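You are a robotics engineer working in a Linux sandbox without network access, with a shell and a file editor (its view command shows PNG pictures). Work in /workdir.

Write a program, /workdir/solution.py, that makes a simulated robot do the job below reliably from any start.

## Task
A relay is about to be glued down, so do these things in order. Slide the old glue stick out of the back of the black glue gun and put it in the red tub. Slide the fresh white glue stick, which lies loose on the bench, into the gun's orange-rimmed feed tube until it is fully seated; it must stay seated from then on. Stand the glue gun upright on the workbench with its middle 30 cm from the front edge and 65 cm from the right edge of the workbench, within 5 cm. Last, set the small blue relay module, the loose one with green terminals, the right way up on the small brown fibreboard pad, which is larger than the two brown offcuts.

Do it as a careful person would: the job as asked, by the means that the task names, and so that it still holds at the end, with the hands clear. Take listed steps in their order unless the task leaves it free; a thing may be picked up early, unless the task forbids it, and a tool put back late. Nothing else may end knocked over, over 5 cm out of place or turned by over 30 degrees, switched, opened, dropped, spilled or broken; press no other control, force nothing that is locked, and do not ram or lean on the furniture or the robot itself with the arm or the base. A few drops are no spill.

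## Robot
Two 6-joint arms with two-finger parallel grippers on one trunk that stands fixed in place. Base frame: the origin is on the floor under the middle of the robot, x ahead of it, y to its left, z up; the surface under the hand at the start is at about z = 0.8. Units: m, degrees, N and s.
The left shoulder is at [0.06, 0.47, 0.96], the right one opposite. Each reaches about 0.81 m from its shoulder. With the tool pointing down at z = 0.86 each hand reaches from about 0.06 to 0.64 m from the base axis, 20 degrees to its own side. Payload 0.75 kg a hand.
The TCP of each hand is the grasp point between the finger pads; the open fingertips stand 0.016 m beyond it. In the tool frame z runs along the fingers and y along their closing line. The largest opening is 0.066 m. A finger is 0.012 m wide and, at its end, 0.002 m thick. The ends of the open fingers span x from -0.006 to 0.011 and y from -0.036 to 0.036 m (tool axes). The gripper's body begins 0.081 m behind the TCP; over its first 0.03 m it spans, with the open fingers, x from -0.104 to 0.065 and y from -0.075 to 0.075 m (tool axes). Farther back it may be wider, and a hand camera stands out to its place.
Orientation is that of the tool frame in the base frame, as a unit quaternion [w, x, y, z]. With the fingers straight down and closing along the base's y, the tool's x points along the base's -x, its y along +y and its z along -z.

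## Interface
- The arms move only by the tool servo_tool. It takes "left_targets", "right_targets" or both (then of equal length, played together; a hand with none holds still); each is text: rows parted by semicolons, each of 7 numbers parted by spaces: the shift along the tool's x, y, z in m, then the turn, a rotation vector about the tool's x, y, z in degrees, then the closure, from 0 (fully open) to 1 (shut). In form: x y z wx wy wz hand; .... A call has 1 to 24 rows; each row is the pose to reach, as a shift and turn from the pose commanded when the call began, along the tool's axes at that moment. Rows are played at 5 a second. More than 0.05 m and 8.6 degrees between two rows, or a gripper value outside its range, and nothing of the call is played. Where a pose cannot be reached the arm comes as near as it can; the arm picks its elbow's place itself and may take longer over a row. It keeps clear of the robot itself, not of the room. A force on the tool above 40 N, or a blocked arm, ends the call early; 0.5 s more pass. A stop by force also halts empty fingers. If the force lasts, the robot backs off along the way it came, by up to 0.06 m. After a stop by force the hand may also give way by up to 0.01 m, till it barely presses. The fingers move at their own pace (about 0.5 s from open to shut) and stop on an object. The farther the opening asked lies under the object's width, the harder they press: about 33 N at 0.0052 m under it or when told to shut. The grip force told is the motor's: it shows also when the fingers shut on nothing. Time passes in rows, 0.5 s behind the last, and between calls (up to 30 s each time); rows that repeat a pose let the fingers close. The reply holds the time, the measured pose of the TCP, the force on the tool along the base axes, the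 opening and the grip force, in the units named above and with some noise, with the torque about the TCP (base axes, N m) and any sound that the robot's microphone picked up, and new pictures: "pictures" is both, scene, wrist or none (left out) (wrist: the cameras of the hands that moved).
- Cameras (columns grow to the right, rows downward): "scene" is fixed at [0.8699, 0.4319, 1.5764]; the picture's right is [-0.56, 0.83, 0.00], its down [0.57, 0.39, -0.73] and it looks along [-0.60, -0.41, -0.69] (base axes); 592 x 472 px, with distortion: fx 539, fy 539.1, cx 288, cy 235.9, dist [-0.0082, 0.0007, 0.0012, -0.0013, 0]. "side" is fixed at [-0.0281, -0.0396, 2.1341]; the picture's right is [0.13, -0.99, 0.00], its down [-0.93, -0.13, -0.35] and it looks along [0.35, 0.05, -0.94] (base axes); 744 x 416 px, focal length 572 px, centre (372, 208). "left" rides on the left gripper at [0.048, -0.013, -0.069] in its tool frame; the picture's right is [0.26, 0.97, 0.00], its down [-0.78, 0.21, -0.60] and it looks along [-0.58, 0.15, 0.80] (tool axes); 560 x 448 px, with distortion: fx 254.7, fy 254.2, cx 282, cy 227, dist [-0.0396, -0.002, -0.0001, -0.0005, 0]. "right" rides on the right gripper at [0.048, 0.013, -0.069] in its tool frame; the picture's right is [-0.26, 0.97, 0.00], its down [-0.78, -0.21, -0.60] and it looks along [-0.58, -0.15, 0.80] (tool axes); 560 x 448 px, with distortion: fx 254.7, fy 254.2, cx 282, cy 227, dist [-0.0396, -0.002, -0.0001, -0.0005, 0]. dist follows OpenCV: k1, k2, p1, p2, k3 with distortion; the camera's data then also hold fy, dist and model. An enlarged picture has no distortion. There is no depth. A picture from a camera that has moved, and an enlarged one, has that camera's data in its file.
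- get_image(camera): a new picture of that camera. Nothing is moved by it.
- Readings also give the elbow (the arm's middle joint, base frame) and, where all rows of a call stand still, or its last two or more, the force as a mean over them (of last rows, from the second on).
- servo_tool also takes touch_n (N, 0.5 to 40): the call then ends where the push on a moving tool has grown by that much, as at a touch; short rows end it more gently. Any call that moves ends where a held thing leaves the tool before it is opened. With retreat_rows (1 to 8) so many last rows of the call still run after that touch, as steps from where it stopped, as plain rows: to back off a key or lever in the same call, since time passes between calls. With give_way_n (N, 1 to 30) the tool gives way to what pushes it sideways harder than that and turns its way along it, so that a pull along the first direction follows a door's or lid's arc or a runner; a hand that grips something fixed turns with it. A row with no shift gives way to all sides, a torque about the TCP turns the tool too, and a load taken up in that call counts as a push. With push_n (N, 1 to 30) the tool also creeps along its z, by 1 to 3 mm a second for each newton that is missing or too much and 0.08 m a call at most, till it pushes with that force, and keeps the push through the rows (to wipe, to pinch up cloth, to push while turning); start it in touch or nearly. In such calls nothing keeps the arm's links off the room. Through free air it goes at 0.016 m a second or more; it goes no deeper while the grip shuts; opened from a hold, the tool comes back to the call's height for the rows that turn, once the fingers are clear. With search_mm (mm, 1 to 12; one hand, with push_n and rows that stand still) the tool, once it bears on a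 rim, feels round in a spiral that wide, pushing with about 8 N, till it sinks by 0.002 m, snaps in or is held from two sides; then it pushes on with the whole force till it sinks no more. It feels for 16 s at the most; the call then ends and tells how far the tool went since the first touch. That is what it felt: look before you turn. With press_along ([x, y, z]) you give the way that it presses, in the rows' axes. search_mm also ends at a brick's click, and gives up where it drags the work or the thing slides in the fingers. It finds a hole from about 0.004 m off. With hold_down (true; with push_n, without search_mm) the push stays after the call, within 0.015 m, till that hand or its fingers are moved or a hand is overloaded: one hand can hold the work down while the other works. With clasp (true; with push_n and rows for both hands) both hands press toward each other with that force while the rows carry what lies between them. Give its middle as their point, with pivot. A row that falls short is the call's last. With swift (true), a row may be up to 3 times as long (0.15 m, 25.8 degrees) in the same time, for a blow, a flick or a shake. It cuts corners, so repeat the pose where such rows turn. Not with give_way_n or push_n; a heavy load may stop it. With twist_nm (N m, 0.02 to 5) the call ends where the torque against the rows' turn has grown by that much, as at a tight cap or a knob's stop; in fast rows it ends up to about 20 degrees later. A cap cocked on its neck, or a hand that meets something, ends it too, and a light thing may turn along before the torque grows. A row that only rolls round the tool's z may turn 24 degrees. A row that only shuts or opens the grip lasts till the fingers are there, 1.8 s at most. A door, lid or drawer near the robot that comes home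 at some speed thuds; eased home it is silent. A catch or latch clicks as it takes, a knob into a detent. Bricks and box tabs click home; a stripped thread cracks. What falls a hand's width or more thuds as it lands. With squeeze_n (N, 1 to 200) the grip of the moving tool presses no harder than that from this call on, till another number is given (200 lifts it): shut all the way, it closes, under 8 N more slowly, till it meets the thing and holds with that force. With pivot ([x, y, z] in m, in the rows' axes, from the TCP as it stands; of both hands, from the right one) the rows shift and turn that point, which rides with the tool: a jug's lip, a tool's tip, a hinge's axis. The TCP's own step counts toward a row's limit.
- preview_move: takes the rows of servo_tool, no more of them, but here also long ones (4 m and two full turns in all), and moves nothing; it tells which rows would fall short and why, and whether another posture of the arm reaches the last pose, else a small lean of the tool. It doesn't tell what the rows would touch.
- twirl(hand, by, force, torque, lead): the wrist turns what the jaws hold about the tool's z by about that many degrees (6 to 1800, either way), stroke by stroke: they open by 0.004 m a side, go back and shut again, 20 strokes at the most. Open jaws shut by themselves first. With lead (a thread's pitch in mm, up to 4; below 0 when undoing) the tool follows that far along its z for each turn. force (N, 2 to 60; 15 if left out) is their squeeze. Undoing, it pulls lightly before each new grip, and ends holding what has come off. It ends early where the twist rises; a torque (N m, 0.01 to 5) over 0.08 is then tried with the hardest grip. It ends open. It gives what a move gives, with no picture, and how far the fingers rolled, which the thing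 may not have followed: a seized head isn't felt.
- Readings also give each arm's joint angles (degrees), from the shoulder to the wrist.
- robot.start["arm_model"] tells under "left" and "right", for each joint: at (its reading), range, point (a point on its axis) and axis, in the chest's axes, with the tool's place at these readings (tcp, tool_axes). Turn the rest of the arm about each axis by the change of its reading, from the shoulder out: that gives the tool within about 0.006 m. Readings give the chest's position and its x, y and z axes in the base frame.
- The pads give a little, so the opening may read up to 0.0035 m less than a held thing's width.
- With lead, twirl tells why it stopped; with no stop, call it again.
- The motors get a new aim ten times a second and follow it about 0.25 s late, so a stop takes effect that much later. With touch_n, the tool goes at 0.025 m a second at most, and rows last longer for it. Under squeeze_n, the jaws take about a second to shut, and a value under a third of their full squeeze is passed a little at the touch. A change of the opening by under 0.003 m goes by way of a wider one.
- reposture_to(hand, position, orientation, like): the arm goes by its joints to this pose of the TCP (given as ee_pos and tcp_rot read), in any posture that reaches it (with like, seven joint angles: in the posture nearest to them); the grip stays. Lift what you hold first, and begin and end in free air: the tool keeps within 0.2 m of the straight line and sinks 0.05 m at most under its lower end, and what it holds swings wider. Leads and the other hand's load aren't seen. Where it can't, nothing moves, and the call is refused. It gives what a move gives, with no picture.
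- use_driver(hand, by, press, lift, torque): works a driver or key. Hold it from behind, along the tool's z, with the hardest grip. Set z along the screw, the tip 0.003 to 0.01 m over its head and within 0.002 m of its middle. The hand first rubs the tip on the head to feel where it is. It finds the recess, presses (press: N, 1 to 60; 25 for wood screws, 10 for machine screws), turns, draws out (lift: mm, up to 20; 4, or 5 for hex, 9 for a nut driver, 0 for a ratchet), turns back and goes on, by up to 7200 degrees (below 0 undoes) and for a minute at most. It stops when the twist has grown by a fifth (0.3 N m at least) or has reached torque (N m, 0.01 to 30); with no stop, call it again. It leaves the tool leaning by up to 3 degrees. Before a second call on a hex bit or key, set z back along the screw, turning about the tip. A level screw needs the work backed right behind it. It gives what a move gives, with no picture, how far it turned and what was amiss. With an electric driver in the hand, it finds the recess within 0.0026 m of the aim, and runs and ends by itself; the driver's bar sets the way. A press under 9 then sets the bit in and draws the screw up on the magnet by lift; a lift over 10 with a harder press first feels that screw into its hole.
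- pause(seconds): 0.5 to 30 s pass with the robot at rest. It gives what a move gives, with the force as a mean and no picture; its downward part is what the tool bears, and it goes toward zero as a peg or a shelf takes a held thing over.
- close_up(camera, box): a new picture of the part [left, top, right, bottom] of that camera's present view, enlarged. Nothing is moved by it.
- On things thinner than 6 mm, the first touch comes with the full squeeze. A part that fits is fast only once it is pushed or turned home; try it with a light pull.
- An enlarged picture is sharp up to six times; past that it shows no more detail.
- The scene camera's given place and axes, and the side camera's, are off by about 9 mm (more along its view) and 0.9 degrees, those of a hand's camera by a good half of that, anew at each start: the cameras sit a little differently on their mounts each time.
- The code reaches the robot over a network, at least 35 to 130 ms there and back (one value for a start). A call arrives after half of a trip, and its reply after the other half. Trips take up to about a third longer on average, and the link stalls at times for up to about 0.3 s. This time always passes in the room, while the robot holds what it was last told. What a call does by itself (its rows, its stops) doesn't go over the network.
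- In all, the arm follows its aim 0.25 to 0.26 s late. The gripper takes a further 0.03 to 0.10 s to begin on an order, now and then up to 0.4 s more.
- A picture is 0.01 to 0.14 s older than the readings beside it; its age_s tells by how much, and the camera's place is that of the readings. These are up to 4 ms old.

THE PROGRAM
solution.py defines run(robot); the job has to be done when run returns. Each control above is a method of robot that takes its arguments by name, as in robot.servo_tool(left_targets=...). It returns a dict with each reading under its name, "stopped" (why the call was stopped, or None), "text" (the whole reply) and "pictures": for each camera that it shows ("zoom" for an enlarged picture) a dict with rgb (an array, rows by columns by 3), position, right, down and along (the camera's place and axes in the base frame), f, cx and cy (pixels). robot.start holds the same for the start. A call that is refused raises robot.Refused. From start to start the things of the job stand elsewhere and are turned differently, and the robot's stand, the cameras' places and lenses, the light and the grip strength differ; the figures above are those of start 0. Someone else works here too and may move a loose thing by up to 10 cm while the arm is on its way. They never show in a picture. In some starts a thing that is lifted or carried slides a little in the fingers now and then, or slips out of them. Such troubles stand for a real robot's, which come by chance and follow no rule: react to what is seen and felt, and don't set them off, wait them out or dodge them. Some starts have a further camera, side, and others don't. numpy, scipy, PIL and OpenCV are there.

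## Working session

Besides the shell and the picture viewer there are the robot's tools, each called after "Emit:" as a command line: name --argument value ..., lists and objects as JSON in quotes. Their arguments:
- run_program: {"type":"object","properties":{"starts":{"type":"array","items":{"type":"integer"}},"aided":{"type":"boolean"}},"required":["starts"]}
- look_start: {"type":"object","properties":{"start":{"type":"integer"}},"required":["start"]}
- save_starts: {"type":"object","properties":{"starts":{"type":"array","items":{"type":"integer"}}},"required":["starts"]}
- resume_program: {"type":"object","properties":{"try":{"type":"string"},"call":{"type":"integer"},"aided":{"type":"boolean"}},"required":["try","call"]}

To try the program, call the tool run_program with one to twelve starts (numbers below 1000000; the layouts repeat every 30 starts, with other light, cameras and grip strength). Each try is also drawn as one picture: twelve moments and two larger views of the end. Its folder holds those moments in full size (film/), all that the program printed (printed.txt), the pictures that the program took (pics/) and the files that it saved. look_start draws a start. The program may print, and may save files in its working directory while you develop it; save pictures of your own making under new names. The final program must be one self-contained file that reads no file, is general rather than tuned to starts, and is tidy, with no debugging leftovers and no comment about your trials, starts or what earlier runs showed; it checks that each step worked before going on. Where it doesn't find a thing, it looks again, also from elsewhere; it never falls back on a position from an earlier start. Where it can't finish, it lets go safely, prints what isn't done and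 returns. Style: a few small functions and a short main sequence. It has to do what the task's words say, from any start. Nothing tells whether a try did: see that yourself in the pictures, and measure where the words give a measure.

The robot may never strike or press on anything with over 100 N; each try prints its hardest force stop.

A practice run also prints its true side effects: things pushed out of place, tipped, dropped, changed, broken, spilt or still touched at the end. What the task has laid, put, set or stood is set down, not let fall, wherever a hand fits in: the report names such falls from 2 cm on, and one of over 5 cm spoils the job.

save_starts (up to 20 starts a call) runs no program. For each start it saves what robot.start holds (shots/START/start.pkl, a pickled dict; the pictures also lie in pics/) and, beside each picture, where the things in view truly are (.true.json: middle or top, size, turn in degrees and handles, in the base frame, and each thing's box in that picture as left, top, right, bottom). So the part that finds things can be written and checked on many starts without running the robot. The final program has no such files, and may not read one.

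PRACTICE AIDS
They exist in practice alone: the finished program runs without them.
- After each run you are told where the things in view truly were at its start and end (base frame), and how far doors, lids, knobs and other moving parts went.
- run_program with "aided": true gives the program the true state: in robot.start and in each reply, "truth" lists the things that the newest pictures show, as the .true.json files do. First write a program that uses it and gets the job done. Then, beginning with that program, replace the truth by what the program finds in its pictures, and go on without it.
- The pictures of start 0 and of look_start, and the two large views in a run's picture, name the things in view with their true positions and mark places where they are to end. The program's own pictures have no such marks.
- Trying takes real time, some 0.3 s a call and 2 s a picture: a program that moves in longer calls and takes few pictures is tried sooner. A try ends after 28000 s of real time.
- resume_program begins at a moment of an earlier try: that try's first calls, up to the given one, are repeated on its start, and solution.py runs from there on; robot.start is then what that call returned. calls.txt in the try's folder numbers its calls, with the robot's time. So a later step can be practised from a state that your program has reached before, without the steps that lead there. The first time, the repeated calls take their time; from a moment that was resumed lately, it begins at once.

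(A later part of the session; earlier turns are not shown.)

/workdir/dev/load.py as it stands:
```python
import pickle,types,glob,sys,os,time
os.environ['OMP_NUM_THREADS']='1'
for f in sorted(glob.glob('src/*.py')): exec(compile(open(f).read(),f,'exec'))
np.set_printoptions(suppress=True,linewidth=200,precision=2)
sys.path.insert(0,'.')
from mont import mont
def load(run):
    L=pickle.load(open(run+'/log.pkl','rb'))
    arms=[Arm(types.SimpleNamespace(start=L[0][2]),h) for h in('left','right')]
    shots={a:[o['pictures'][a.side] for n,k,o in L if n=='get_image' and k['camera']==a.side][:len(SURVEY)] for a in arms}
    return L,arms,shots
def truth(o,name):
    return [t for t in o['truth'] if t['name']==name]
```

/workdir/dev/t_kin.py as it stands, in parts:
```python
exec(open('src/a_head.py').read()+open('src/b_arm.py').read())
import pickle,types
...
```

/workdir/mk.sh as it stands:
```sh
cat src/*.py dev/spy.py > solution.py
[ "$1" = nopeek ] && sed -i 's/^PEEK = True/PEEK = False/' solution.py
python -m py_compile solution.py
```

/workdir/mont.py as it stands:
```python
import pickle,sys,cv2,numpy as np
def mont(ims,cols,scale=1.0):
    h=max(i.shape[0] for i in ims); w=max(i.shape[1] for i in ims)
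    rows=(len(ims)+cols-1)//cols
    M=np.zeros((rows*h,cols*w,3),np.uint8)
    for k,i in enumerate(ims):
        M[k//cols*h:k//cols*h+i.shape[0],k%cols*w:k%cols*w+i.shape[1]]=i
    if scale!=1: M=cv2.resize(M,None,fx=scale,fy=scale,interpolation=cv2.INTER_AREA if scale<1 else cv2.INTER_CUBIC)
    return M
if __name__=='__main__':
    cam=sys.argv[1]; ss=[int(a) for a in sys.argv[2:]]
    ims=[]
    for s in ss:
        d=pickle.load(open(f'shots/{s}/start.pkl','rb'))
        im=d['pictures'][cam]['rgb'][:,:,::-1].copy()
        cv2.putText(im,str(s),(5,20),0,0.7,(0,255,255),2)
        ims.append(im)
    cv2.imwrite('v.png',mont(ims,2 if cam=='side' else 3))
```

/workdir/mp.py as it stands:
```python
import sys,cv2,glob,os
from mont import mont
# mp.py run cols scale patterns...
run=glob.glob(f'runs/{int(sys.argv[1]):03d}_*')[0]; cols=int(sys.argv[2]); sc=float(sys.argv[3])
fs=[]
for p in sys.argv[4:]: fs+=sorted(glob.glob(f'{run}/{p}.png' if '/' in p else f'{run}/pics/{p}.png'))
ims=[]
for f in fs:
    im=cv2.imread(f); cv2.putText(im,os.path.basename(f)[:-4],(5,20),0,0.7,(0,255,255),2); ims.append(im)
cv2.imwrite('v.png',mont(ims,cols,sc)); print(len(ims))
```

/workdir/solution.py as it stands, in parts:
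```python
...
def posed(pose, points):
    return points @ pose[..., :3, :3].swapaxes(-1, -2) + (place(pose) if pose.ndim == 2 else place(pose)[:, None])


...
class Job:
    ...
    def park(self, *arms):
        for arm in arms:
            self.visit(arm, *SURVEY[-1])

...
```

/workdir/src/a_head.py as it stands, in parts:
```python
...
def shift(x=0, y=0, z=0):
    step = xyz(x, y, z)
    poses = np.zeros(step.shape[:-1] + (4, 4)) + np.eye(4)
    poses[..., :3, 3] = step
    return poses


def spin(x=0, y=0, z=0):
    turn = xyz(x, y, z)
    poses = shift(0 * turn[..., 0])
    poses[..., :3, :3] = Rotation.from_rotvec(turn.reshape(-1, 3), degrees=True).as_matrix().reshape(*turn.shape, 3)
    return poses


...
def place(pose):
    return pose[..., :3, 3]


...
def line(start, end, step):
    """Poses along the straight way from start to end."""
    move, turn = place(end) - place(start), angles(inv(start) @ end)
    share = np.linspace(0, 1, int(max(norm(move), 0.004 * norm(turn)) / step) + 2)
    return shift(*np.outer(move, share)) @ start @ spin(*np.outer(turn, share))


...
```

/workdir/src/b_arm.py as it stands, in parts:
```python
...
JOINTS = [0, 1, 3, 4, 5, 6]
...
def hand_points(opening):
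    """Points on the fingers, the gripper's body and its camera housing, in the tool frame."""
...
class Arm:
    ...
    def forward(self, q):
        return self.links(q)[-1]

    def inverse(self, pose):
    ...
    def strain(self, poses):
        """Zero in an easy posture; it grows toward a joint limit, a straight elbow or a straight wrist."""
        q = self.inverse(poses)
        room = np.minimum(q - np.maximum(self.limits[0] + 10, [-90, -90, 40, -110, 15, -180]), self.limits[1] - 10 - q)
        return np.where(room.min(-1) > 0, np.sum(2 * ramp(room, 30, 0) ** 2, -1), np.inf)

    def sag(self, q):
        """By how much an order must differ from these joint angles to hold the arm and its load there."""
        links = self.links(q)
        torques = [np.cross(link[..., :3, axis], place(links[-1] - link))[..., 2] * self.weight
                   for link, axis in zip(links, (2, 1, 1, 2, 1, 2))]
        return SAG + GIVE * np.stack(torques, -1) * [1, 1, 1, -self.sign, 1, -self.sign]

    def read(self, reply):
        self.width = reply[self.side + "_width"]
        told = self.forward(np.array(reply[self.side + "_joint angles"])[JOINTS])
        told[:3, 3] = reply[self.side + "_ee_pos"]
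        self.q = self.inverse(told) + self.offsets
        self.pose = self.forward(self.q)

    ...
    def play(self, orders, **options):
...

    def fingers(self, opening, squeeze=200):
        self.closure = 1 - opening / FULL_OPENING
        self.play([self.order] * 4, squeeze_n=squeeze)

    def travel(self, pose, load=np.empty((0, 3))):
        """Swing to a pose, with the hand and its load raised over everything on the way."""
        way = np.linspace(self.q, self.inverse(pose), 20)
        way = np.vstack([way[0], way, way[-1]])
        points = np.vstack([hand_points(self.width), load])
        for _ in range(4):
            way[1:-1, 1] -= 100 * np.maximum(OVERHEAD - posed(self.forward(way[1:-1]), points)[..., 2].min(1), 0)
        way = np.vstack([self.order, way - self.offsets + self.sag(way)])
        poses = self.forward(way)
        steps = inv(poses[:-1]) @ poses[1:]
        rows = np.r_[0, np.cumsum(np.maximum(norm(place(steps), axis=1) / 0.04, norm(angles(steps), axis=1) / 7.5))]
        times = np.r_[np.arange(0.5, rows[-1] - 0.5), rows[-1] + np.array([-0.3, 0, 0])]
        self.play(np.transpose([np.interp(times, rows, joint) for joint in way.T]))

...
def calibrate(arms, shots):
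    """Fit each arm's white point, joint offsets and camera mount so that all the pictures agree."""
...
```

Emit:
run_program --starts '[29]' --aided true

```text
start 29: the program ran to its end; ended at 12 s after 7 calls; force stops 0; side effects: none; picture: runs/008_start29/film.png
truly, at the start (base frame, m): hot glue stick middle [0.621, 0.096, 0.904], turned 113.0 degrees; spent cell tub middle [0.278, -0.198, 0.82], turned -75.0 degrees; hot glue stick middle [0.413, -0.096, 0.804], turned 83.0 degrees; glue gun feed tube top [0.608, 0.125, 0.866], turned -96.0 degrees; glue gun middle [0.619, 0.101, 0.86], turned 113.0 degrees; workbench middle [0.67, 0.21, 0.4], turned -90.0 degrees; relay module middle [0.255, 0.036, 0.808], turned 101.0 degrees; fibreboard mounting pad middle [0.282, 0.129, 0.803], turned -97.0 degrees; fibreboard offcut middle [0.53, 0.55, 0.801], turned -20.0 degrees; wired circuit board middle [0.61, 0.7, 0.81], turned -84.0 degrees; heatproof board middle [0.61, 0.69, 0.802], turned -90.0 degrees; test button middle [0.566, -0.239, 0.823], slid to -0.0 (shut 0.0, open 0.002); cap middle [0.365, -0.5, 0.929], turned -90.0 degrees; cell tester middle [0.58, -0.21, 0.815], turned -90.0 degrees
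truly, at the end (base frame, m): hot glue stick middle [0.621, 0.096, 0.904], turned 113.0 degrees; spent cell tub middle [0.278, -0.198, 0.82], turned -75.0 degrees; hot glue stick middle [0.413, -0.096, 0.804], turned 83.0 degrees; glue gun feed tube top [0.608, 0.125, 0.866], turned -96.0 degrees; glue gun middle [0.619, 0.101, 0.86], turned 113.0 degrees; workbench middle [0.67, 0.21, 0.4], turned -90.0 degrees; relay module middle [0.255, 0.036, 0.808], turned 101.0 degrees; fibreboard mounting pad middle [0.282, 0.129, 0.803], turned -97.0 degrees; cap middle [0.365, -0.5, 0.929], turned -90.0 degrees; bottle of rinse water middle [0.365, -0.5, 0.868], turned -90.0 degrees; fan test button middle [0.538, 0.248, 0.825], slid to -0.0 (shut 0.0, open 0.002); flux cleaning toothbrush middle [0.275, -0.55, 0.808], turned -82.0 degrees; lab beaker middle [0.38, -0.605, 0.847], turned -90.0 degrees; speed dial middle [0.538, 0.305, 0.829], turned to 0.0 degrees (shut 0.0, open 240.0); glue gun trigger middle [0.618, 0.102, 0.839], turned to -0.0 degrees (shut 0.0, open 16.0); red motor wire middle [0.607, 0.243, 0.838]
truly, parts that move: test button slides from 0 (shut) to 2 (open) mm: -0 at the start, -0 to -0 on the way, -0 at the end; load switch turns from -12 (shut) to 12 (open) degrees: -12 at the start, -12 to -12 on the way, -12 at the end; charge switch turns from -12 (shut) to 12 (open) degrees: -12 at the start, -12 to -12 on the way, -12 at the end; speed dial turns from 0 (shut) to 240 (open) degrees: 0 at the start, 0 to 0 on the way, 0 at the end; fan test button slides from 0 (shut) to 2 (open) mm: -0 at the start, -0 to -0 on the way, -0 at the end; glue gun trigger turns from 0 (shut) to 16 (open) degrees: -0 at the start, -0 to -0 on the way, -0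 at the end
imes, rows, joint) for joint in way.T]))
    ~~~~~~~~~^^^^^^^^^^^^^^^^^^^^^^^^^^^^^^^^^^^^^^^^^^^^^^^^^^^^^^^^^^^^^^^^^^
  File "solution.py", line 227, in play
    reply = self.robot.servo_tool(**{self.side + "_targets": text}, **options)
  File "solution.py", line 830, in f
    o = getattr(s._r, name)(**k); s.log.append((name, k, o)); return o
           ~~~~~~~~~~~~^^
Refused: row 5 steps farther than a row can; nothing moved
```

```bash
cd /workdir && python - <<'E'
s=open('src/b_arm.py').read()
s=s.replace("times = np.r_[np.arange(0.5, rows[-1] - 0.5), rows[-1] + np.array([-0.3, 0, 0])]","times = np.r_[np.arange(0.5, rows[-1] - 0.3), rows[-1] + np.array([-0.3, 0, 0])]")
open('src/b_arm.py','w').write(s)
E
sh mk.sh
```

```text
(no output)
```

Emit:
run_program --starts '[29]' --aided true

```text
start 29: the program ran to its end; ended at 112 s after 60 calls; force stops 0; side effects: glue gun is still touched; picture: runs/009_start29/film.png
truly, at the start (base frame, m): hot glue stick middle [0.621, 0.096, 0.904], turned 113.0 degrees; spent cell tub middle [0.278, -0.198, 0.82], turned -75.0 degrees; hot glue stick middle [0.413, -0.096, 0.804], turned 83.0 degrees; glue gun feed tube top [0.608, 0.125, 0.866], turned -96.0 degrees; glue gun middle [0.619, 0.101, 0.86], turned 113.0 degrees; workbench middle [0.67, 0.21, 0.4], turned -90.0 degrees; relay module middle [0.255, 0.036, 0.808], turned 101.0 degrees; fibreboard mounting pad middle [0.282, 0.129, 0.803], turned -97.0 degrees; fibreboard offcut middle [0.53, 0.55, 0.801], turned -20.0 degrees; wired circuit board middle [0.61, 0.7, 0.81], turned -84.0 degrees; heatproof board middle [0.61, 0.69, 0.802], turned -90.0 degrees; test button middle [0.566, -0.239, 0.823], slid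 to -0.0 (shut 0.0, open 0.002); cap middle [0.365, -0.5, 0.929], turned -90.0 degrees; cell tester middle [0.58, -0.21, 0.815], turned -90.0 degrees
truly, at the end (base frame, m): hot glue stick middle [0.549, 0.081, 0.954], turned 130.0 degrees; spent cell tub middle [0.278, -0.198, 0.82], turned -75.0 degrees; hot glue stick middle [0.413, -0.096, 0.804], turned 83.0 degrees; glue gun feed tube top [0.529, 0.104, 0.914], turned -72.0 degrees; glue gun middle [0.548, 0.085, 0.909], turned 134.0 degrees; workbench middle [0.67, 0.21, 0.4], turned -90.0 degrees; relay module middle [0.255, 0.036, 0.808], turned 101.0 degrees; fibreboard mounting pad middle [0.282, 0.129, 0.803], turned -97.0 degrees; glue gun trigger middle [0.549, 0.086, 0.889], turned to -0.0 degrees (shut 0.0, open 16.0); front holder bay spring middle [0.638, 0.142, 0.814], slid to -0.0001 (shut -0.002, open 0.001); lithium cell with the torn sleeve middle [0.635, 0.178, 0.814], turned 94.0 degrees; purple lithium cell middle [0.656, 0.174, 0.814], turned -86.0 degrees; back holder bay spring middle [0.678, 0.145, 0.814], slid to -0.0001 (shut -0.002, open 0.001); fan test button middle [0.546, 0.247, 0.825], slid to -0.0 (shut 0.0, open 0.002); red motor wire middle [0.615, 0.244, 0.838]; purple lithium cell middle [0.675, 0.181, 0.814], turned 94.0 degrees
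truly, parts that move: test button slides from 0 (shut) to 2 (open) mm: -0 at the start, -0 to -0 on the way, -0 at the end; load switch turns from -12 (shut) to 12 (open) degrees: -12 at the start, -12 to -12 on the way, -12 at the end; charge switch turns from -12 (shut) to 12 (open) degrees: -12 at the start, -12 to -12 on the way, -12 at the end; speed dial turns from 0 (shut) to 240 (open) degrees: 0 at the start, 0 to 0 on the way, 0 at the end; fan test button slides from 0 (shut) to 2 (open) mm: -0 at the start, -0 to -0 on the way, -0 at the end; glue gun trigger turns from 0 (shut) to 16 (open) degrees: -0 at the start, -0 to -0 on the way, -0 at the end; back holder bay spring slides from -2 (shut) to 1 (open) mm: -0.1 at the start, -0.1 to -0.1 on the way, -0.1 at the end; tester bay spring slides from -2 (shut) to 1 (open) mm: -1.6 at the start, -1.6 to -1.6 on the way, -1.6 at the end
556
[30] survey glue gun 0.53 at [627.5 102.5 800. ] 113.0 err [ 8.5  1.5 -0.9] 0.0 tilt 0
[30] survey fresh stick 0.25 at [422.4 -94.6 800. ] 82.6 err [ 9.4  1.4 -0.5] -0.4 tilt 0
[30] survey relay 0.57 at [263.  37. 800.] 11.6 err [8.  1.  0.5] 0.6 tilt 0
[30] survey tub 0.66 at [ 287.5 -197.5  800. ] 105.5 err [9.5 0.5 0. ] 0.5 tilt 0
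[30] survey pad 0.72 at [290.  129.2 800. ] 82.4 err [8.  0.2 0. ] -0.6 tilt 0
[32] find glue gun 0.68 at [625.5 104.5 800. ] 113.0 err [ 6.5  3.5 -0.9] 0.0 tilt 0
recheck glue gun 0.71 [ 4.5 -6.5  0. ]
[34] recheck glue gun 0.71 at [630.  98. 800.] 110.4 err [11.  -3.  -0.9] -2.6 tilt 0
at grasp [ 5.2  1.3 -0.6] [-2.3  8.   9. ]
closed 0.0366 [3.7 0.3 0.2]
carry 0.036 [ 4.7 -1.4 11.1] [ 0.1 -0.3 -1.2 -0.9 -0.4 -0.1]
[57] carry glue gun 0.00 at [637.8  96.9 841.3] 110.3 err [ 8.7 -5.3 -0.7] 2.3 tilt 3
carry 0.036 [142.6  26.3  18.5] [ -28.3   -1.6    0.5   74.2  -54.6 -118.5]
[59] carry glue gun 0.00 at [562.5  81.  849.1] 137.2 err [11.2 -3.7 -0.9] 3.2 tilt 4
st + lead), *[rest[-1] + lead[-1]] * 2, rest[-1]])
    ~~~~~~~~~^^^^^^^^^^^^^^^^^^^^^^^^^^^^^^^^^^^^^^^^^^^^^^^^^^^^^^^^
  File "solution.py", line 227, in play
    reply = self.robot.servo_tool(**{self.side + "_targets": text}, **options)
  File "solution.py", line 830, in f
    o = getattr(s._r, name)(**k); s.log.append((name, k, o)); return o
           ~~~~~~~~~~~~^^
Refused: row 1 steps farther than a row can; nothing moved
```

```bash
cd /workdir && python - <<'E'
exec(open('dev/load.py').read())
L,arms,shots=load('runs/009_start29')
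for i,(n,k,o) in enumerate(L):
    if i>29 and n=='servo_tool': print(i,o['clock'],k.get('left_targets','').count(';')+1,o['left_joint angles'],o['left_ee_pos'],o['stopped'],[l for l in o['text'].split('\n') if not l.startswith(('left','right','chest','clock'))])
print(calibrate(arms,shots)); 
for a in arms: print(a.offsets)
E
python mp.py 9 4 0.8 '03[2-9]*' '0[4-9]*'
```

```text
31 68.0 13 [34.2, 14.7, 0.0, 80.0, -5.2, 57.4, 6.1] [0.5039, 0.1865, 1.0351] None []
33 71.8 14 [16.4, 35.0, 0.0, 83.9, 76.0, 46.4, -103.4] [0.5835, 0.1694, 0.9291] None []
35 73.3 4 [16.4, 35.0, 0.0, 84.0, 75.9, 46.3, -103.3] [0.5833, 0.1697, 0.9283] None []
36 76.1 11 [20.8, 47.9, 0.0, 67.8, 71.2, 45.9, -96.0] [0.6081, 0.1168, 0.8851] None []
37 77.7 5 [20.9, 47.8, 0.0, 67.8, 69.9, 45.5, -95.9] [0.608, 0.1176, 0.8826] None []
38 79.2 5 [21.1, 47.6, 0.0, 67.7, 68.6, 45.0, -95.8] [0.6081, 0.1171, 0.8832] None []
39 80.8 5 [21.4, 47.1, 0.0, 67.7, 67.2, 44.5, -95.5] [0.6082, 0.1169, 0.8859] None []
40 82.5 5 [21.5, 46.9, 0.0, 67.7, 66.0, 44.1, -95.5] [0.6085, 0.1178, 0.8862] None []
41 84.0 5 [21.7, 46.2, 0.0, 67.7, 64.6, 43.7, -95.2] [0.6084, 0.1171, 0.8902] None []
42 85.6 5 [22.0, 46.0, 0.0, 67.6, 63.2, 43.2, -95.0] [0.6081, 0.1163, 0.8905] None []
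43 87.1 5 [22.3, 45.8, 0.0, 67.4, 61.3, 42.8, -94.2] [0.6086, 0.1167, 0.8907] None []
44 88.7 5 [22.5, 45.3, 0.0, 67.2, 59.4, 42.6, -93.6] [0.6081, 0.1167, 0.894] None []
45 92.3 15 [22.2, 51.3, 0.0, 63.2, 70.5, 45.1, -93.9] [0.6144, 0.0999, 0.8756] None []
46 93.8 5 [22.3, 51.3, 0.0, 63.3, 69.1, 44.8, -93.8] [0.6134, 0.1008, 0.8719] None []
47 95.4 5 [22.6, 50.9, 0.0, 63.3, 67.8, 44.2, -93.5] [0.6133, 0.1001, 0.8733] None []
48 96.9 5 [22.8, 50.6, 0.0, 63.3, 66.0, 43.9, -92.9] [0.6129, 0.1004, 0.8736] None []
49 98.5 5 [23.0, 50.1, 0.0, 63.0, 64.2, 43.6, -92.2] [0.6135, 0.1007, 0.8769] None []
50 100.1 5 [23.2, 49.9, 0.0, 62.6, 62.6, 43.3, -91.8] [0.6143, 0.1002, 0.8787] None []
51 101.6 5 [23.3, 49.4, 0.0, 62.5, 61.0, 42.9, -91.3] [0.6154, 0.1009, 0.8826] None []
52 103.2 5 [23.5, 49.3, 0.0, 62.5, 59.5, 42.5, -90.9] [0.6149, 0.1016, 0.8806] None []
53 104.8 5 [23.7, 49.0, 0.0, 62.5, 57.8, 42.3, -90.5] [0.6146, 0.1019, 0.8813] None []
55 106.4 4 [23.8, 49.0, 0.0, 62.4, 58.1, 42.4, -89.6] [0.6142, 0.1002, 0.8823] None []
56 109.0 10 [23.9, 46.3, 0.0, 59.6, 53.4, 44.1, -84.6] [0.6194, 0.0994, 0.9226] None []
58 111.7 24 [38.6, 28.4, 0.0, 92.0, 5.8, 4.6, -18.0] [0.5417, 0.084, 0.9287] None []
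556
[-0.77 -0.03  0.1   1.88 -2.28 -1.74]
[ 0.32  0.19 -0.05 -0.45 -3.02  3.95]
8
```

View /workdir/v.png

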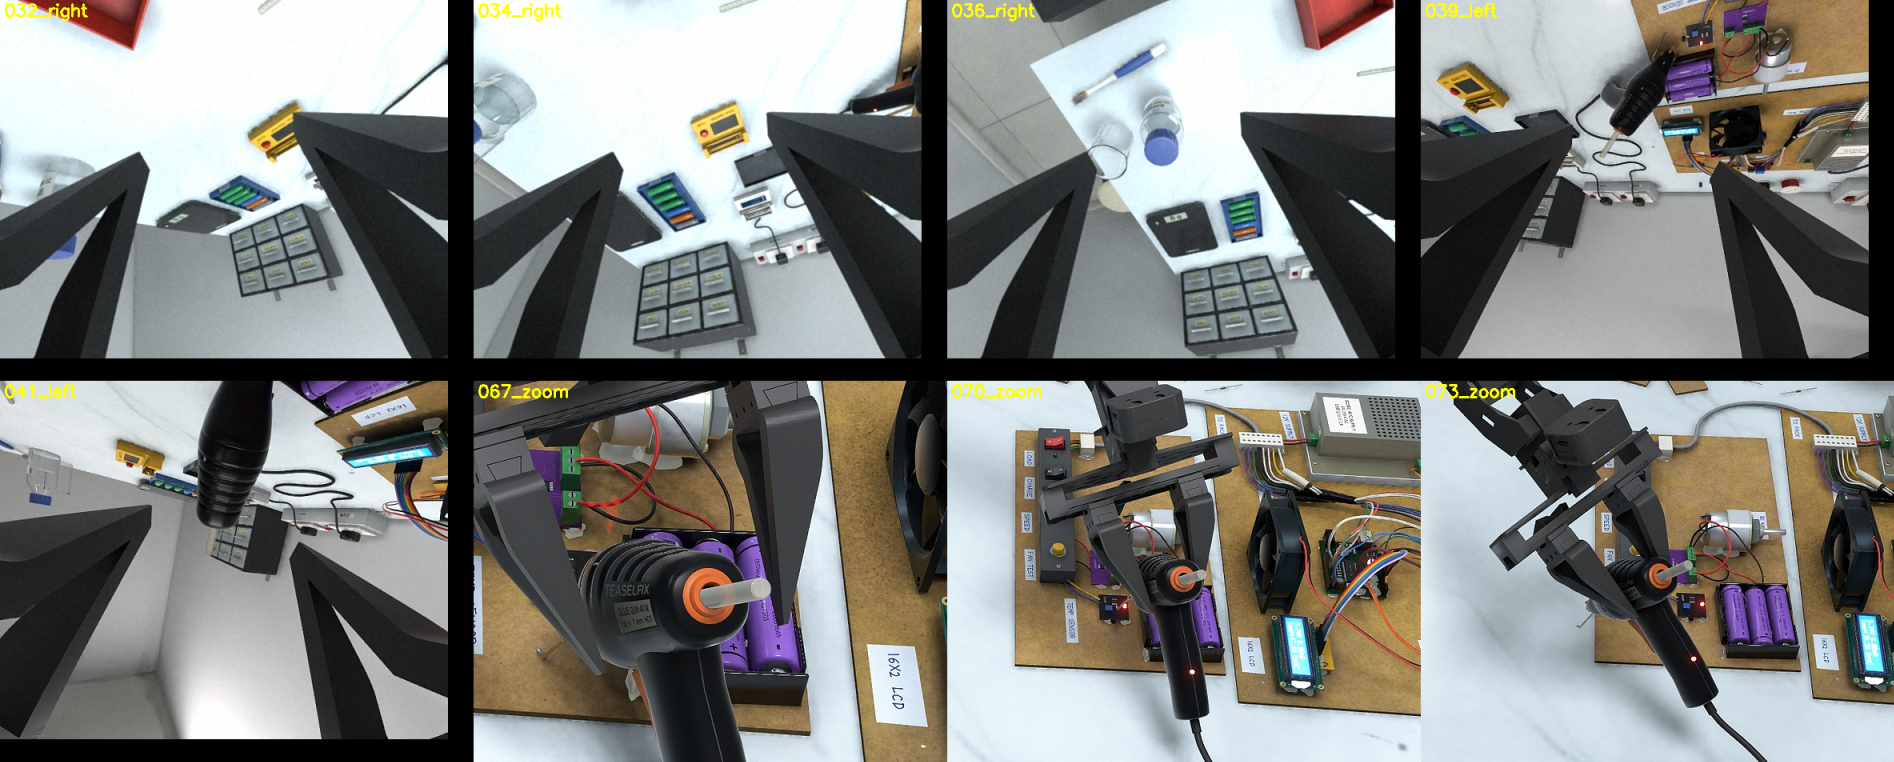

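```bash
cd /workdir && cat > dev/t_lag.py <<'E'
exec(open('dev/load.py').read())
import matplotlib; matplotlib.use('Agg')
D=[]
for run in sys.argv[1:]:
    L,arms,shots=load(run)
    for n,k,o in L:
        for a in arms:
            if n=='servo_tool' and a.side+'_targets' in k:
                rows=np.array([[float(x) for x in r.split()] for r in k[a.side+'_targets'].split(';')])
                Q=a.inverse(a.forward(a.order)@shift(*rows[:,:3].T)@spin(*rows[:,3:6].T)); q0=a.q; a.read(o); a.order=Q[-1]
                if o['stopped'] or abs(a.order-a.q).max()>8: a.dead=True
                if getattr(a,'dead',0): continue
                links=a.links(a.q); c=links[-1]@shift(z=-0.1)
                lev=[np.array([np.cross(l[:3,ax],place(p-l))[2] for l,ax in zip(links,(2,1,1,2,1,2))])*[1,1,1,-a.sign,1,-a.sign] for p in (links[-1],)]
                swing=len(Q)>4 and abs(Q[-1]-Q[-2]).max()<1e-3
                D.append((a.order-a.q,a.q-q0,lev[0],np.full(6,0.03<a.width<0.04 and rows[-1,6]>0.9),np.full(6,swing),Q[-1]-Q[max(-4,-len(Q))]))
D=np.array(D); lag,dq,lev,load_,sw,last=D.transpose(1,0,2); print(len(D))
im=np.full((900,1800,3),255,np.uint8)
for j in range(6):
    ox,oy=(j%3)*600,(j//3)*450; lo,hi=lev[:,j].min()-1e-3,lev[:,j].max()+1e-3
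    for v in range(-4,4): cv2.line(im,(ox,oy+200-v*50),(ox+590,oy+200-v*50),(200,200,200) if v else (0,0,0)); cv2.putText(im,str(v),(ox,oy+198-v*50),0,0.4,(0,0,0))
    cv2.putText(im,f'joint {j} lever {lo:.2f}..{hi:.2f}',(ox+30,oy+20),0,0.6,(0,0,0))
    for i in range(len(D)):
        x=(lev[i,j]-lo)/(hi-lo) if hi-lo>0.01 else i/len(D)
        col=(0,160,0) if load_[i,j] else ((0,0,255) if dq[i,j]>0.15 else (255,0,0) if dq[i,j]<-0.15 else (130,130,130))
        cv2.circle(im,(int(ox+30+x*550),int(oy+200-lag[i,j]*50)),3,col,-1 if sw[i,j] else 1)
cv2.imwrite('v.png',im)
E
sed -i '/matplotlib/d' dev/t_lag.py; python dev/t_lag.py runs/006_start0 runs/006_start9 runs/006_start27 runs/007_start7 runs/007_start9 runs/009_start29
```

```text
342
```

View /workdir/v.png

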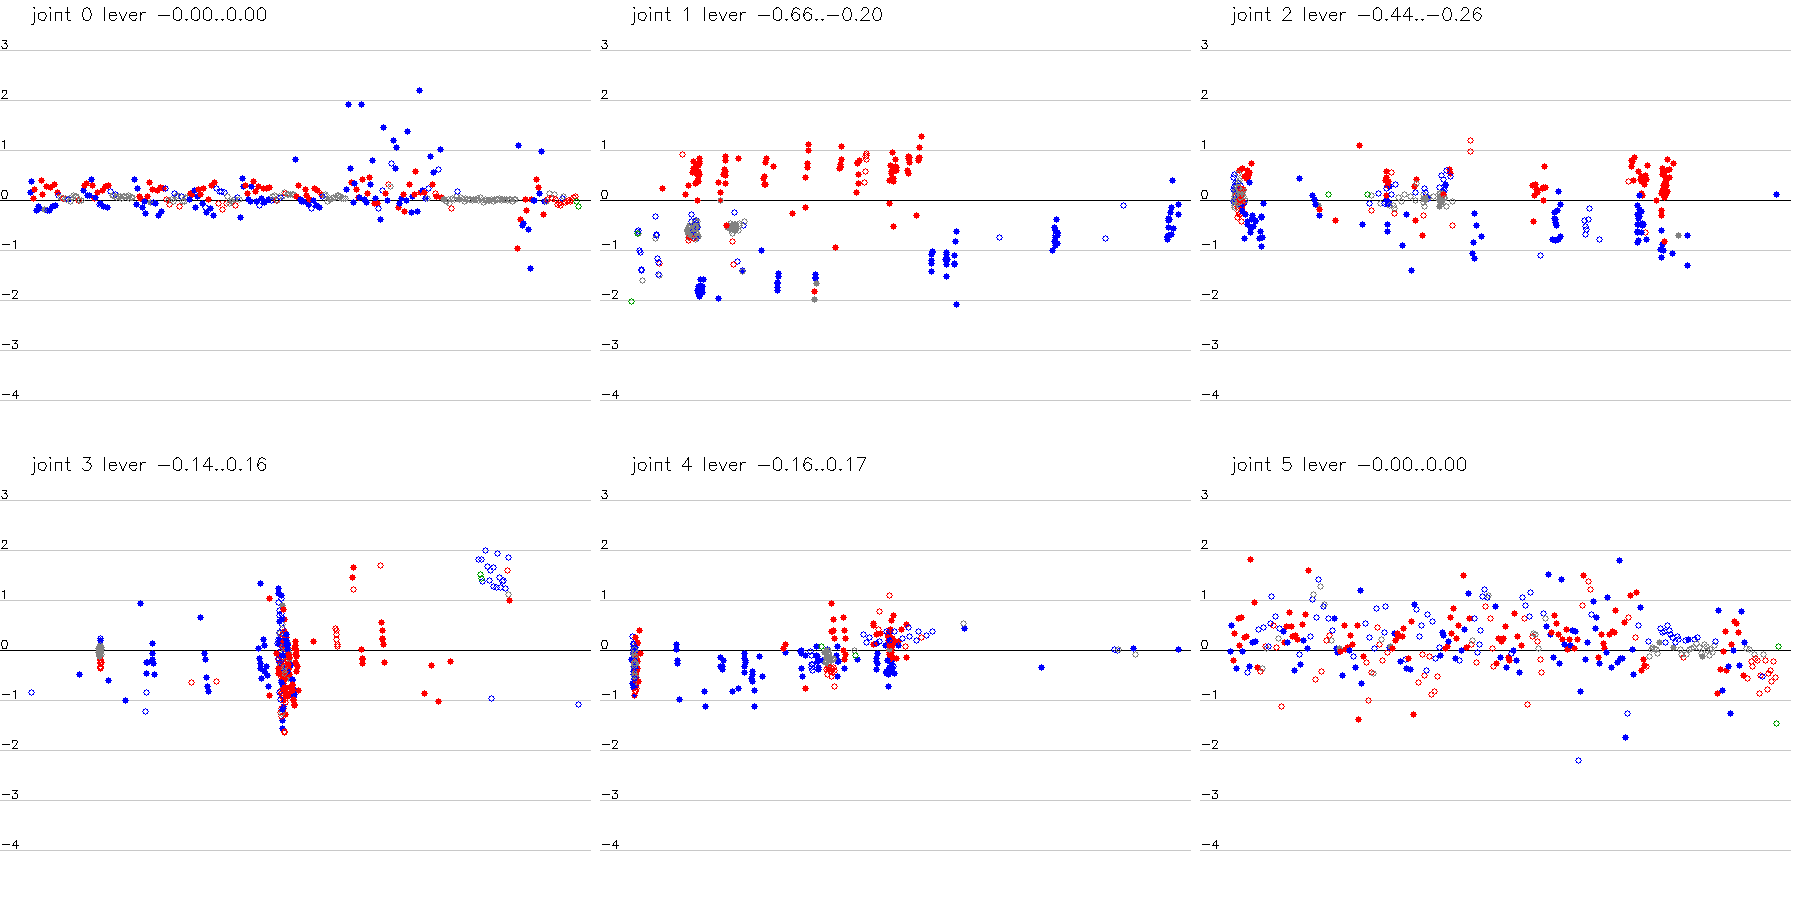

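```bash
cd /workdir && cat > dev/t_lag2.py <<'E'
exec(open('dev/load.py').read())
L,arms,shots=load(sys.argv[1]); a=arms[int(sys.argv[2])]; lo,hi=int(sys.argv[3]),int(sys.argv[4])
print(a.order,a.q, L[0][2][a.side+'_tcp_rot'])
for i,(n,k,o) in enumerate(L[:hi]):
    if n=='servo_tool' and a.side+'_targets' in k:
        rows=np.array([[float(x) for x in r.split()] for r in k[a.side+'_targets'].split(';')])
        Q=a.inverse(a.forward(a.order)@shift(*rows[:,:3].T)@spin(*rows[:,3:6].T)); q0=a.q; a.read(o); a.order=Q[-1]
        if i>=lo: print(i,len(Q),o['clock'],a.q.round(0),'dq',(a.q-q0).round(1),'lag',a.order-a.q)
E
python dev/t_lag2.py runs/007_start7 0 0 45; python dev/t_lag2.py runs/009_start29 0 0 40
```

```text
[60.64 17.84 67.82 -0.04 95.17 60.56] [60.59 17.81 67.79 -0.   95.2  60.59] [-0.003, 0.0, 1.0, 0.006]
1 15 3.6 [  1. -27. 104.   1. 102.   1.] dq [-59.8 -44.5  36.1   1.1   7.  -59.4] lag [ 1.91 -0.75  0.33 -1.1   0.22  1.5 ]
3 14 10.1 [ 60.  13.  64.  -0. 102.  50.] dq [ 59.3  39.3 -39.9  -1.3   0.2  48.9] lag [ 0.34  1.28 -0.89  0.2  -0.19  0.34]
5 15 13.8 [ 52.  15.  75.   0.  88. -48.] dq [ -7.7   2.9  10.7   0.3 -14.2 -97.6] lag [-0.04  0.44  0.79 -0.1  -0.43 -0.14]
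7 7 15.9 [ 33.  20.  68.  12.  76. -39.] dq [-19.2   4.4  -7.2  12.3 -12.    9. ] lag [ 0.33  0.65 -0.51 -0.26 -0.52  0.68]
9 10 18.6 [ 49.  24.  68. -16.  56.  29.] dq [ 15.5   4.    0.1 -27.9 -20.1  67.2] lag [ 0.2   0.49 -0.11 -0.73 -0.33  0.53]
11 10 21.2 [ 55.   5. 102. -26.  69.  89.] dq [  6.4 -18.5  34.7 -10.6  13.2  59.9] lag [ 0.06 -0.62  0.1  -0.25  0.25  0.3 ]
13 8 23.5 [ 35.  16.  60.  -2. 101.  40.] dq [-20.2  10.6 -42.9  24.5  31.5 -48.8] lag [ 0.06  0.95 -0.85 -0.36  0.5  -0.27]
15 11 26.3 [  1. -27. 104.   1. 103.   1.] dq [-34.  -43.3  44.6   2.7   1.8 -38.4] lag [ 1.92 -0.16  0.1  -1.1  -0.15  1.42]
31 16 52.5 [39. 28. 68. -4. 61.  8.] dq [ 38.3  55.  -36.3  -5.4 -42.1   6.3] lag [-0.06  0.83 -0.92 -0.44 -0.13  0.02]
33 8 54.7 [ 24.  33.  69.  28.  55. -55.] dq [-15.1   5.2   0.9  32.3  -5.2 -62.6] lag [ 0.03  0.35  0.27 -0.87 -0.05  0.38]
35 14 58.2 [ 57.  35.  74. -49.  53.  82.] dq [ 32.5   1.9   5.  -77.4  -1.9 136.6] lag [-0.07  0.51  0.53 -0.48 -0.19  0.21]
37 24 63.6 [  39.   27.  106.  123.   25. -121.] dq [ -17.8   -7.8   32.3  172.9  -28.4 -202.6] lag [-0.17 -1.24  0.56  1.7   0.02 -2.22]
38 7 65.6 [  35.   25.  113.  161.   19. -165.] dq [ -3.5  -2.2   7.3  38.   -5.9 -44.1] lag [-0.4  -1.02  0.03  0.17  0.01 -0.83]
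40 24 71.0 [ 15.  -8. 109.  59.  72. -59.] dq [ -20.5  -32.6   -4.5 -102.1   53.3  105.7] lag [ 0.18 -0.75 -1.11 -1.1   0.07  0.9 ]
41 16 74.8 [  2. -27. 105.  -1. 104.   3.] dq [-12.9 -19.3  -3.7 -60.2  31.4  62.1] lag [ 1.45 -0.29 -0.71 -1.18 -0.15  1.48]
[-45.48   3.01  78.85  -0.09 100.11 -45.45] [-45.48   3.06  78.74  -0.1  100.2  -45.38] [-0.012, -0.001, 1.0, -0.011]
1 10 2.6 [  4. -27. 104.  -1. 102.   4.] dq [ 49.2 -30.1  25.5  -0.7   2.1  49. ] lag [-0.98 -0.38  0.05  0.8   0.13 -0.88]
3 13 8.7 [ 61.  14.  64.  -1. 102.  51.] dq [ 57.1  41.2 -40.   -0.1  -0.2  47.2] lag [-0.39 -0.31 -1.07  0.9   0.08 -0.39]
5 15 12.3 [ 53.  16.  75.  -1.  88. -47.] dq [ -7.9   2.3  10.9  -0.2 -13.9 -97.6] lag [-0.52 -0.54  0.41  1.1  -0.48 -0.82]
7 8 14.6 [ 34.  21.  68.  11.  76. -38.] dq [-18.9   4.2  -7.4  11.8 -12.5   9. ] lag [-0.47 -0.14 -0.73  1.44 -0.1  -0.03]
9 9 17.0 [ 49.  25.  68. -17.  57.  29.] dq [ 14.9   4.2   0.2 -27.6 -19.2  66.6] lag [ 0.01 -0.51 -0.41  0.65 -0.83  0.38]
11 10 19.6 [ 55.   6. 101. -27.  71.  88.] dq [  6.5 -18.6  33.2 -10.1  14.4  59.6] lag [-0.21 -2.09 -0.02  0.93  0.16 -0.4 ]
13 7 21.6 [ 36.  17.  59.  -3. 101.  40.] dq [-19.8  10.7 -41.8  24.   30.  -48.6] lag [-0.6  -0.06 -0.78  1.04  0.34 -0.32]
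15 10 24.3 [  4. -27. 104.  -1. 102.   4.] dq [-31.4 -44.1  44.7   2.2   1.1 -35.8] lag [-1.36 -0.42  0.13  0.8   0.39 -1.26]
31 13 68.0 [34. 15. 80. -5. 58.  6.] dq [ 30.1  41.7 -24.3  -4.4 -44.5   2.1] lag [-0.29 -0.28 -0.49  1.34 -0.76 -0.51]
33 14 71.8 [  16.   35.   84.   76.   46. -103.] dq [ -17.8   20.3    4.1   81.3  -11.2 -109.6] lag [-0.03 -0.01  0.11  0.99  0.42  0.16]
35 4 73.3 [  16.   35.   84.   76.   46. -103.] dq [ 0.  -0.   0.1 -0.1 -0.1  0.1] lag [-0.03 -0.    0.02  1.11  0.52  0.03]
36 11 76.1 [ 21.  48.  68.  71.  46. -96.] dq [  4.3  12.8 -16.1  -4.7  -0.4   7.3] lag [ 0.02 -1.28  0.16  1.84  0.38 -0.57]
37 5 77.7 [ 21.  48.  68.  70.  45. -96.] dq [ 0.1 -0.   0.  -1.2 -0.4 -0. ] lag [ 0.12 -1.52 -0.01  1.22  0.3   0.  ]
38 5 79.2 [ 21.  48.  68.  69.  45. -96.] dq [ 0.3 -0.2 -0.1 -1.4 -0.5  0.2] lag [ 0.04 -1.48  0.07  1.36  0.37 -0.23]
39 5 80.8 [ 21.  47.  68.  67.  45. -96.] dq [ 0.2 -0.5 -0.1 -1.5 -0.4  0.3] lag [ 0.03 -1.25  0.11  1.46  0.26 -0.34]
```

```bash
cd /workdir && python - <<'E'
s=open('src/b_arm.py').read()
s=s.replace('''    def fingers(self''','''    def anchor(self):
        """Order the present pose outright, so that the pose from which rows count is known exactly."""
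        order = self.q - self.offsets + self.sag(self.q)
        pose = self.forward(order)
        self.read(self.robot.reposture_to(
            hand=self.side, position=place(pose).tolist(), like=np.insert(order, 2, 0).tolist(),
            orientation=Rotation.from_matrix(pose[:3, :3]).as_quat(scalar_first=True).tolist()))
        self.order = order

    def fingers(self''')
open('src/b_arm.py','w').write(s)
E
cat > dev/e6.py <<'E'

def run(robot):
    job = Job(robot); job.park(*job.arms)
    for a in job.arms: a.anchor(); print(SPY.log[-1][2]['text'][:200], SPY.log[-1][2]['clock'], (a.order-a.q)*10)
    rng = np.random.default_rng(int(abs(robot.start['left_ee_pos'][0])*1e4))
    for a in job.arms:
        n = 0
        while n < 9:
            p = shift(rng.uniform(0.25,0.6), a.sign*rng.uniform(-0.1,0.3), 1.0) @ spin(z=rng.uniform(-120,120)-a.sign*45) @ spin(y=180-rng.uniform(0,60)) @ spin(z=rng.uniform(-180,180))
            if a.strain(p) > 1.5 or posed(p, hand_points(0.066))[:,2].min() < 0.975: continue
            n += 1; a.travel(p)
            home = a.order.copy(); d = np.array([1,2.2,-1.5,2,1.2,2])
            for way in (1,-1):
                a.play([*np.linspace(a.order, home+way*d, 8)[1:], home+way*d])
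        job.park(a)
E
cat src/*.py dev/e6.py dev/spy.py > solution.py
python - <<'E'
for f in ('dev/t_lag.py','dev/t_lag2.py'):
    s=open('/workdir/'+f).read()
    ind='            ' if f.endswith('lag.py') else '    '
    s=s.replace(ind+"if n=='servo_tool'",ind+"if n=='reposture_to' and k['hand']==a.side: a.order=np.array(k['like'])[JOINTS]; a.read(o); a.dead=False\n"+ind+"if n=='servo_tool'")
    s=s.replace("getattr(a,'dead',0)","getattr(a,'dead',1)")
    open('/workdir/'+f,'w').write(s)
E
```

```text
(no output)
```

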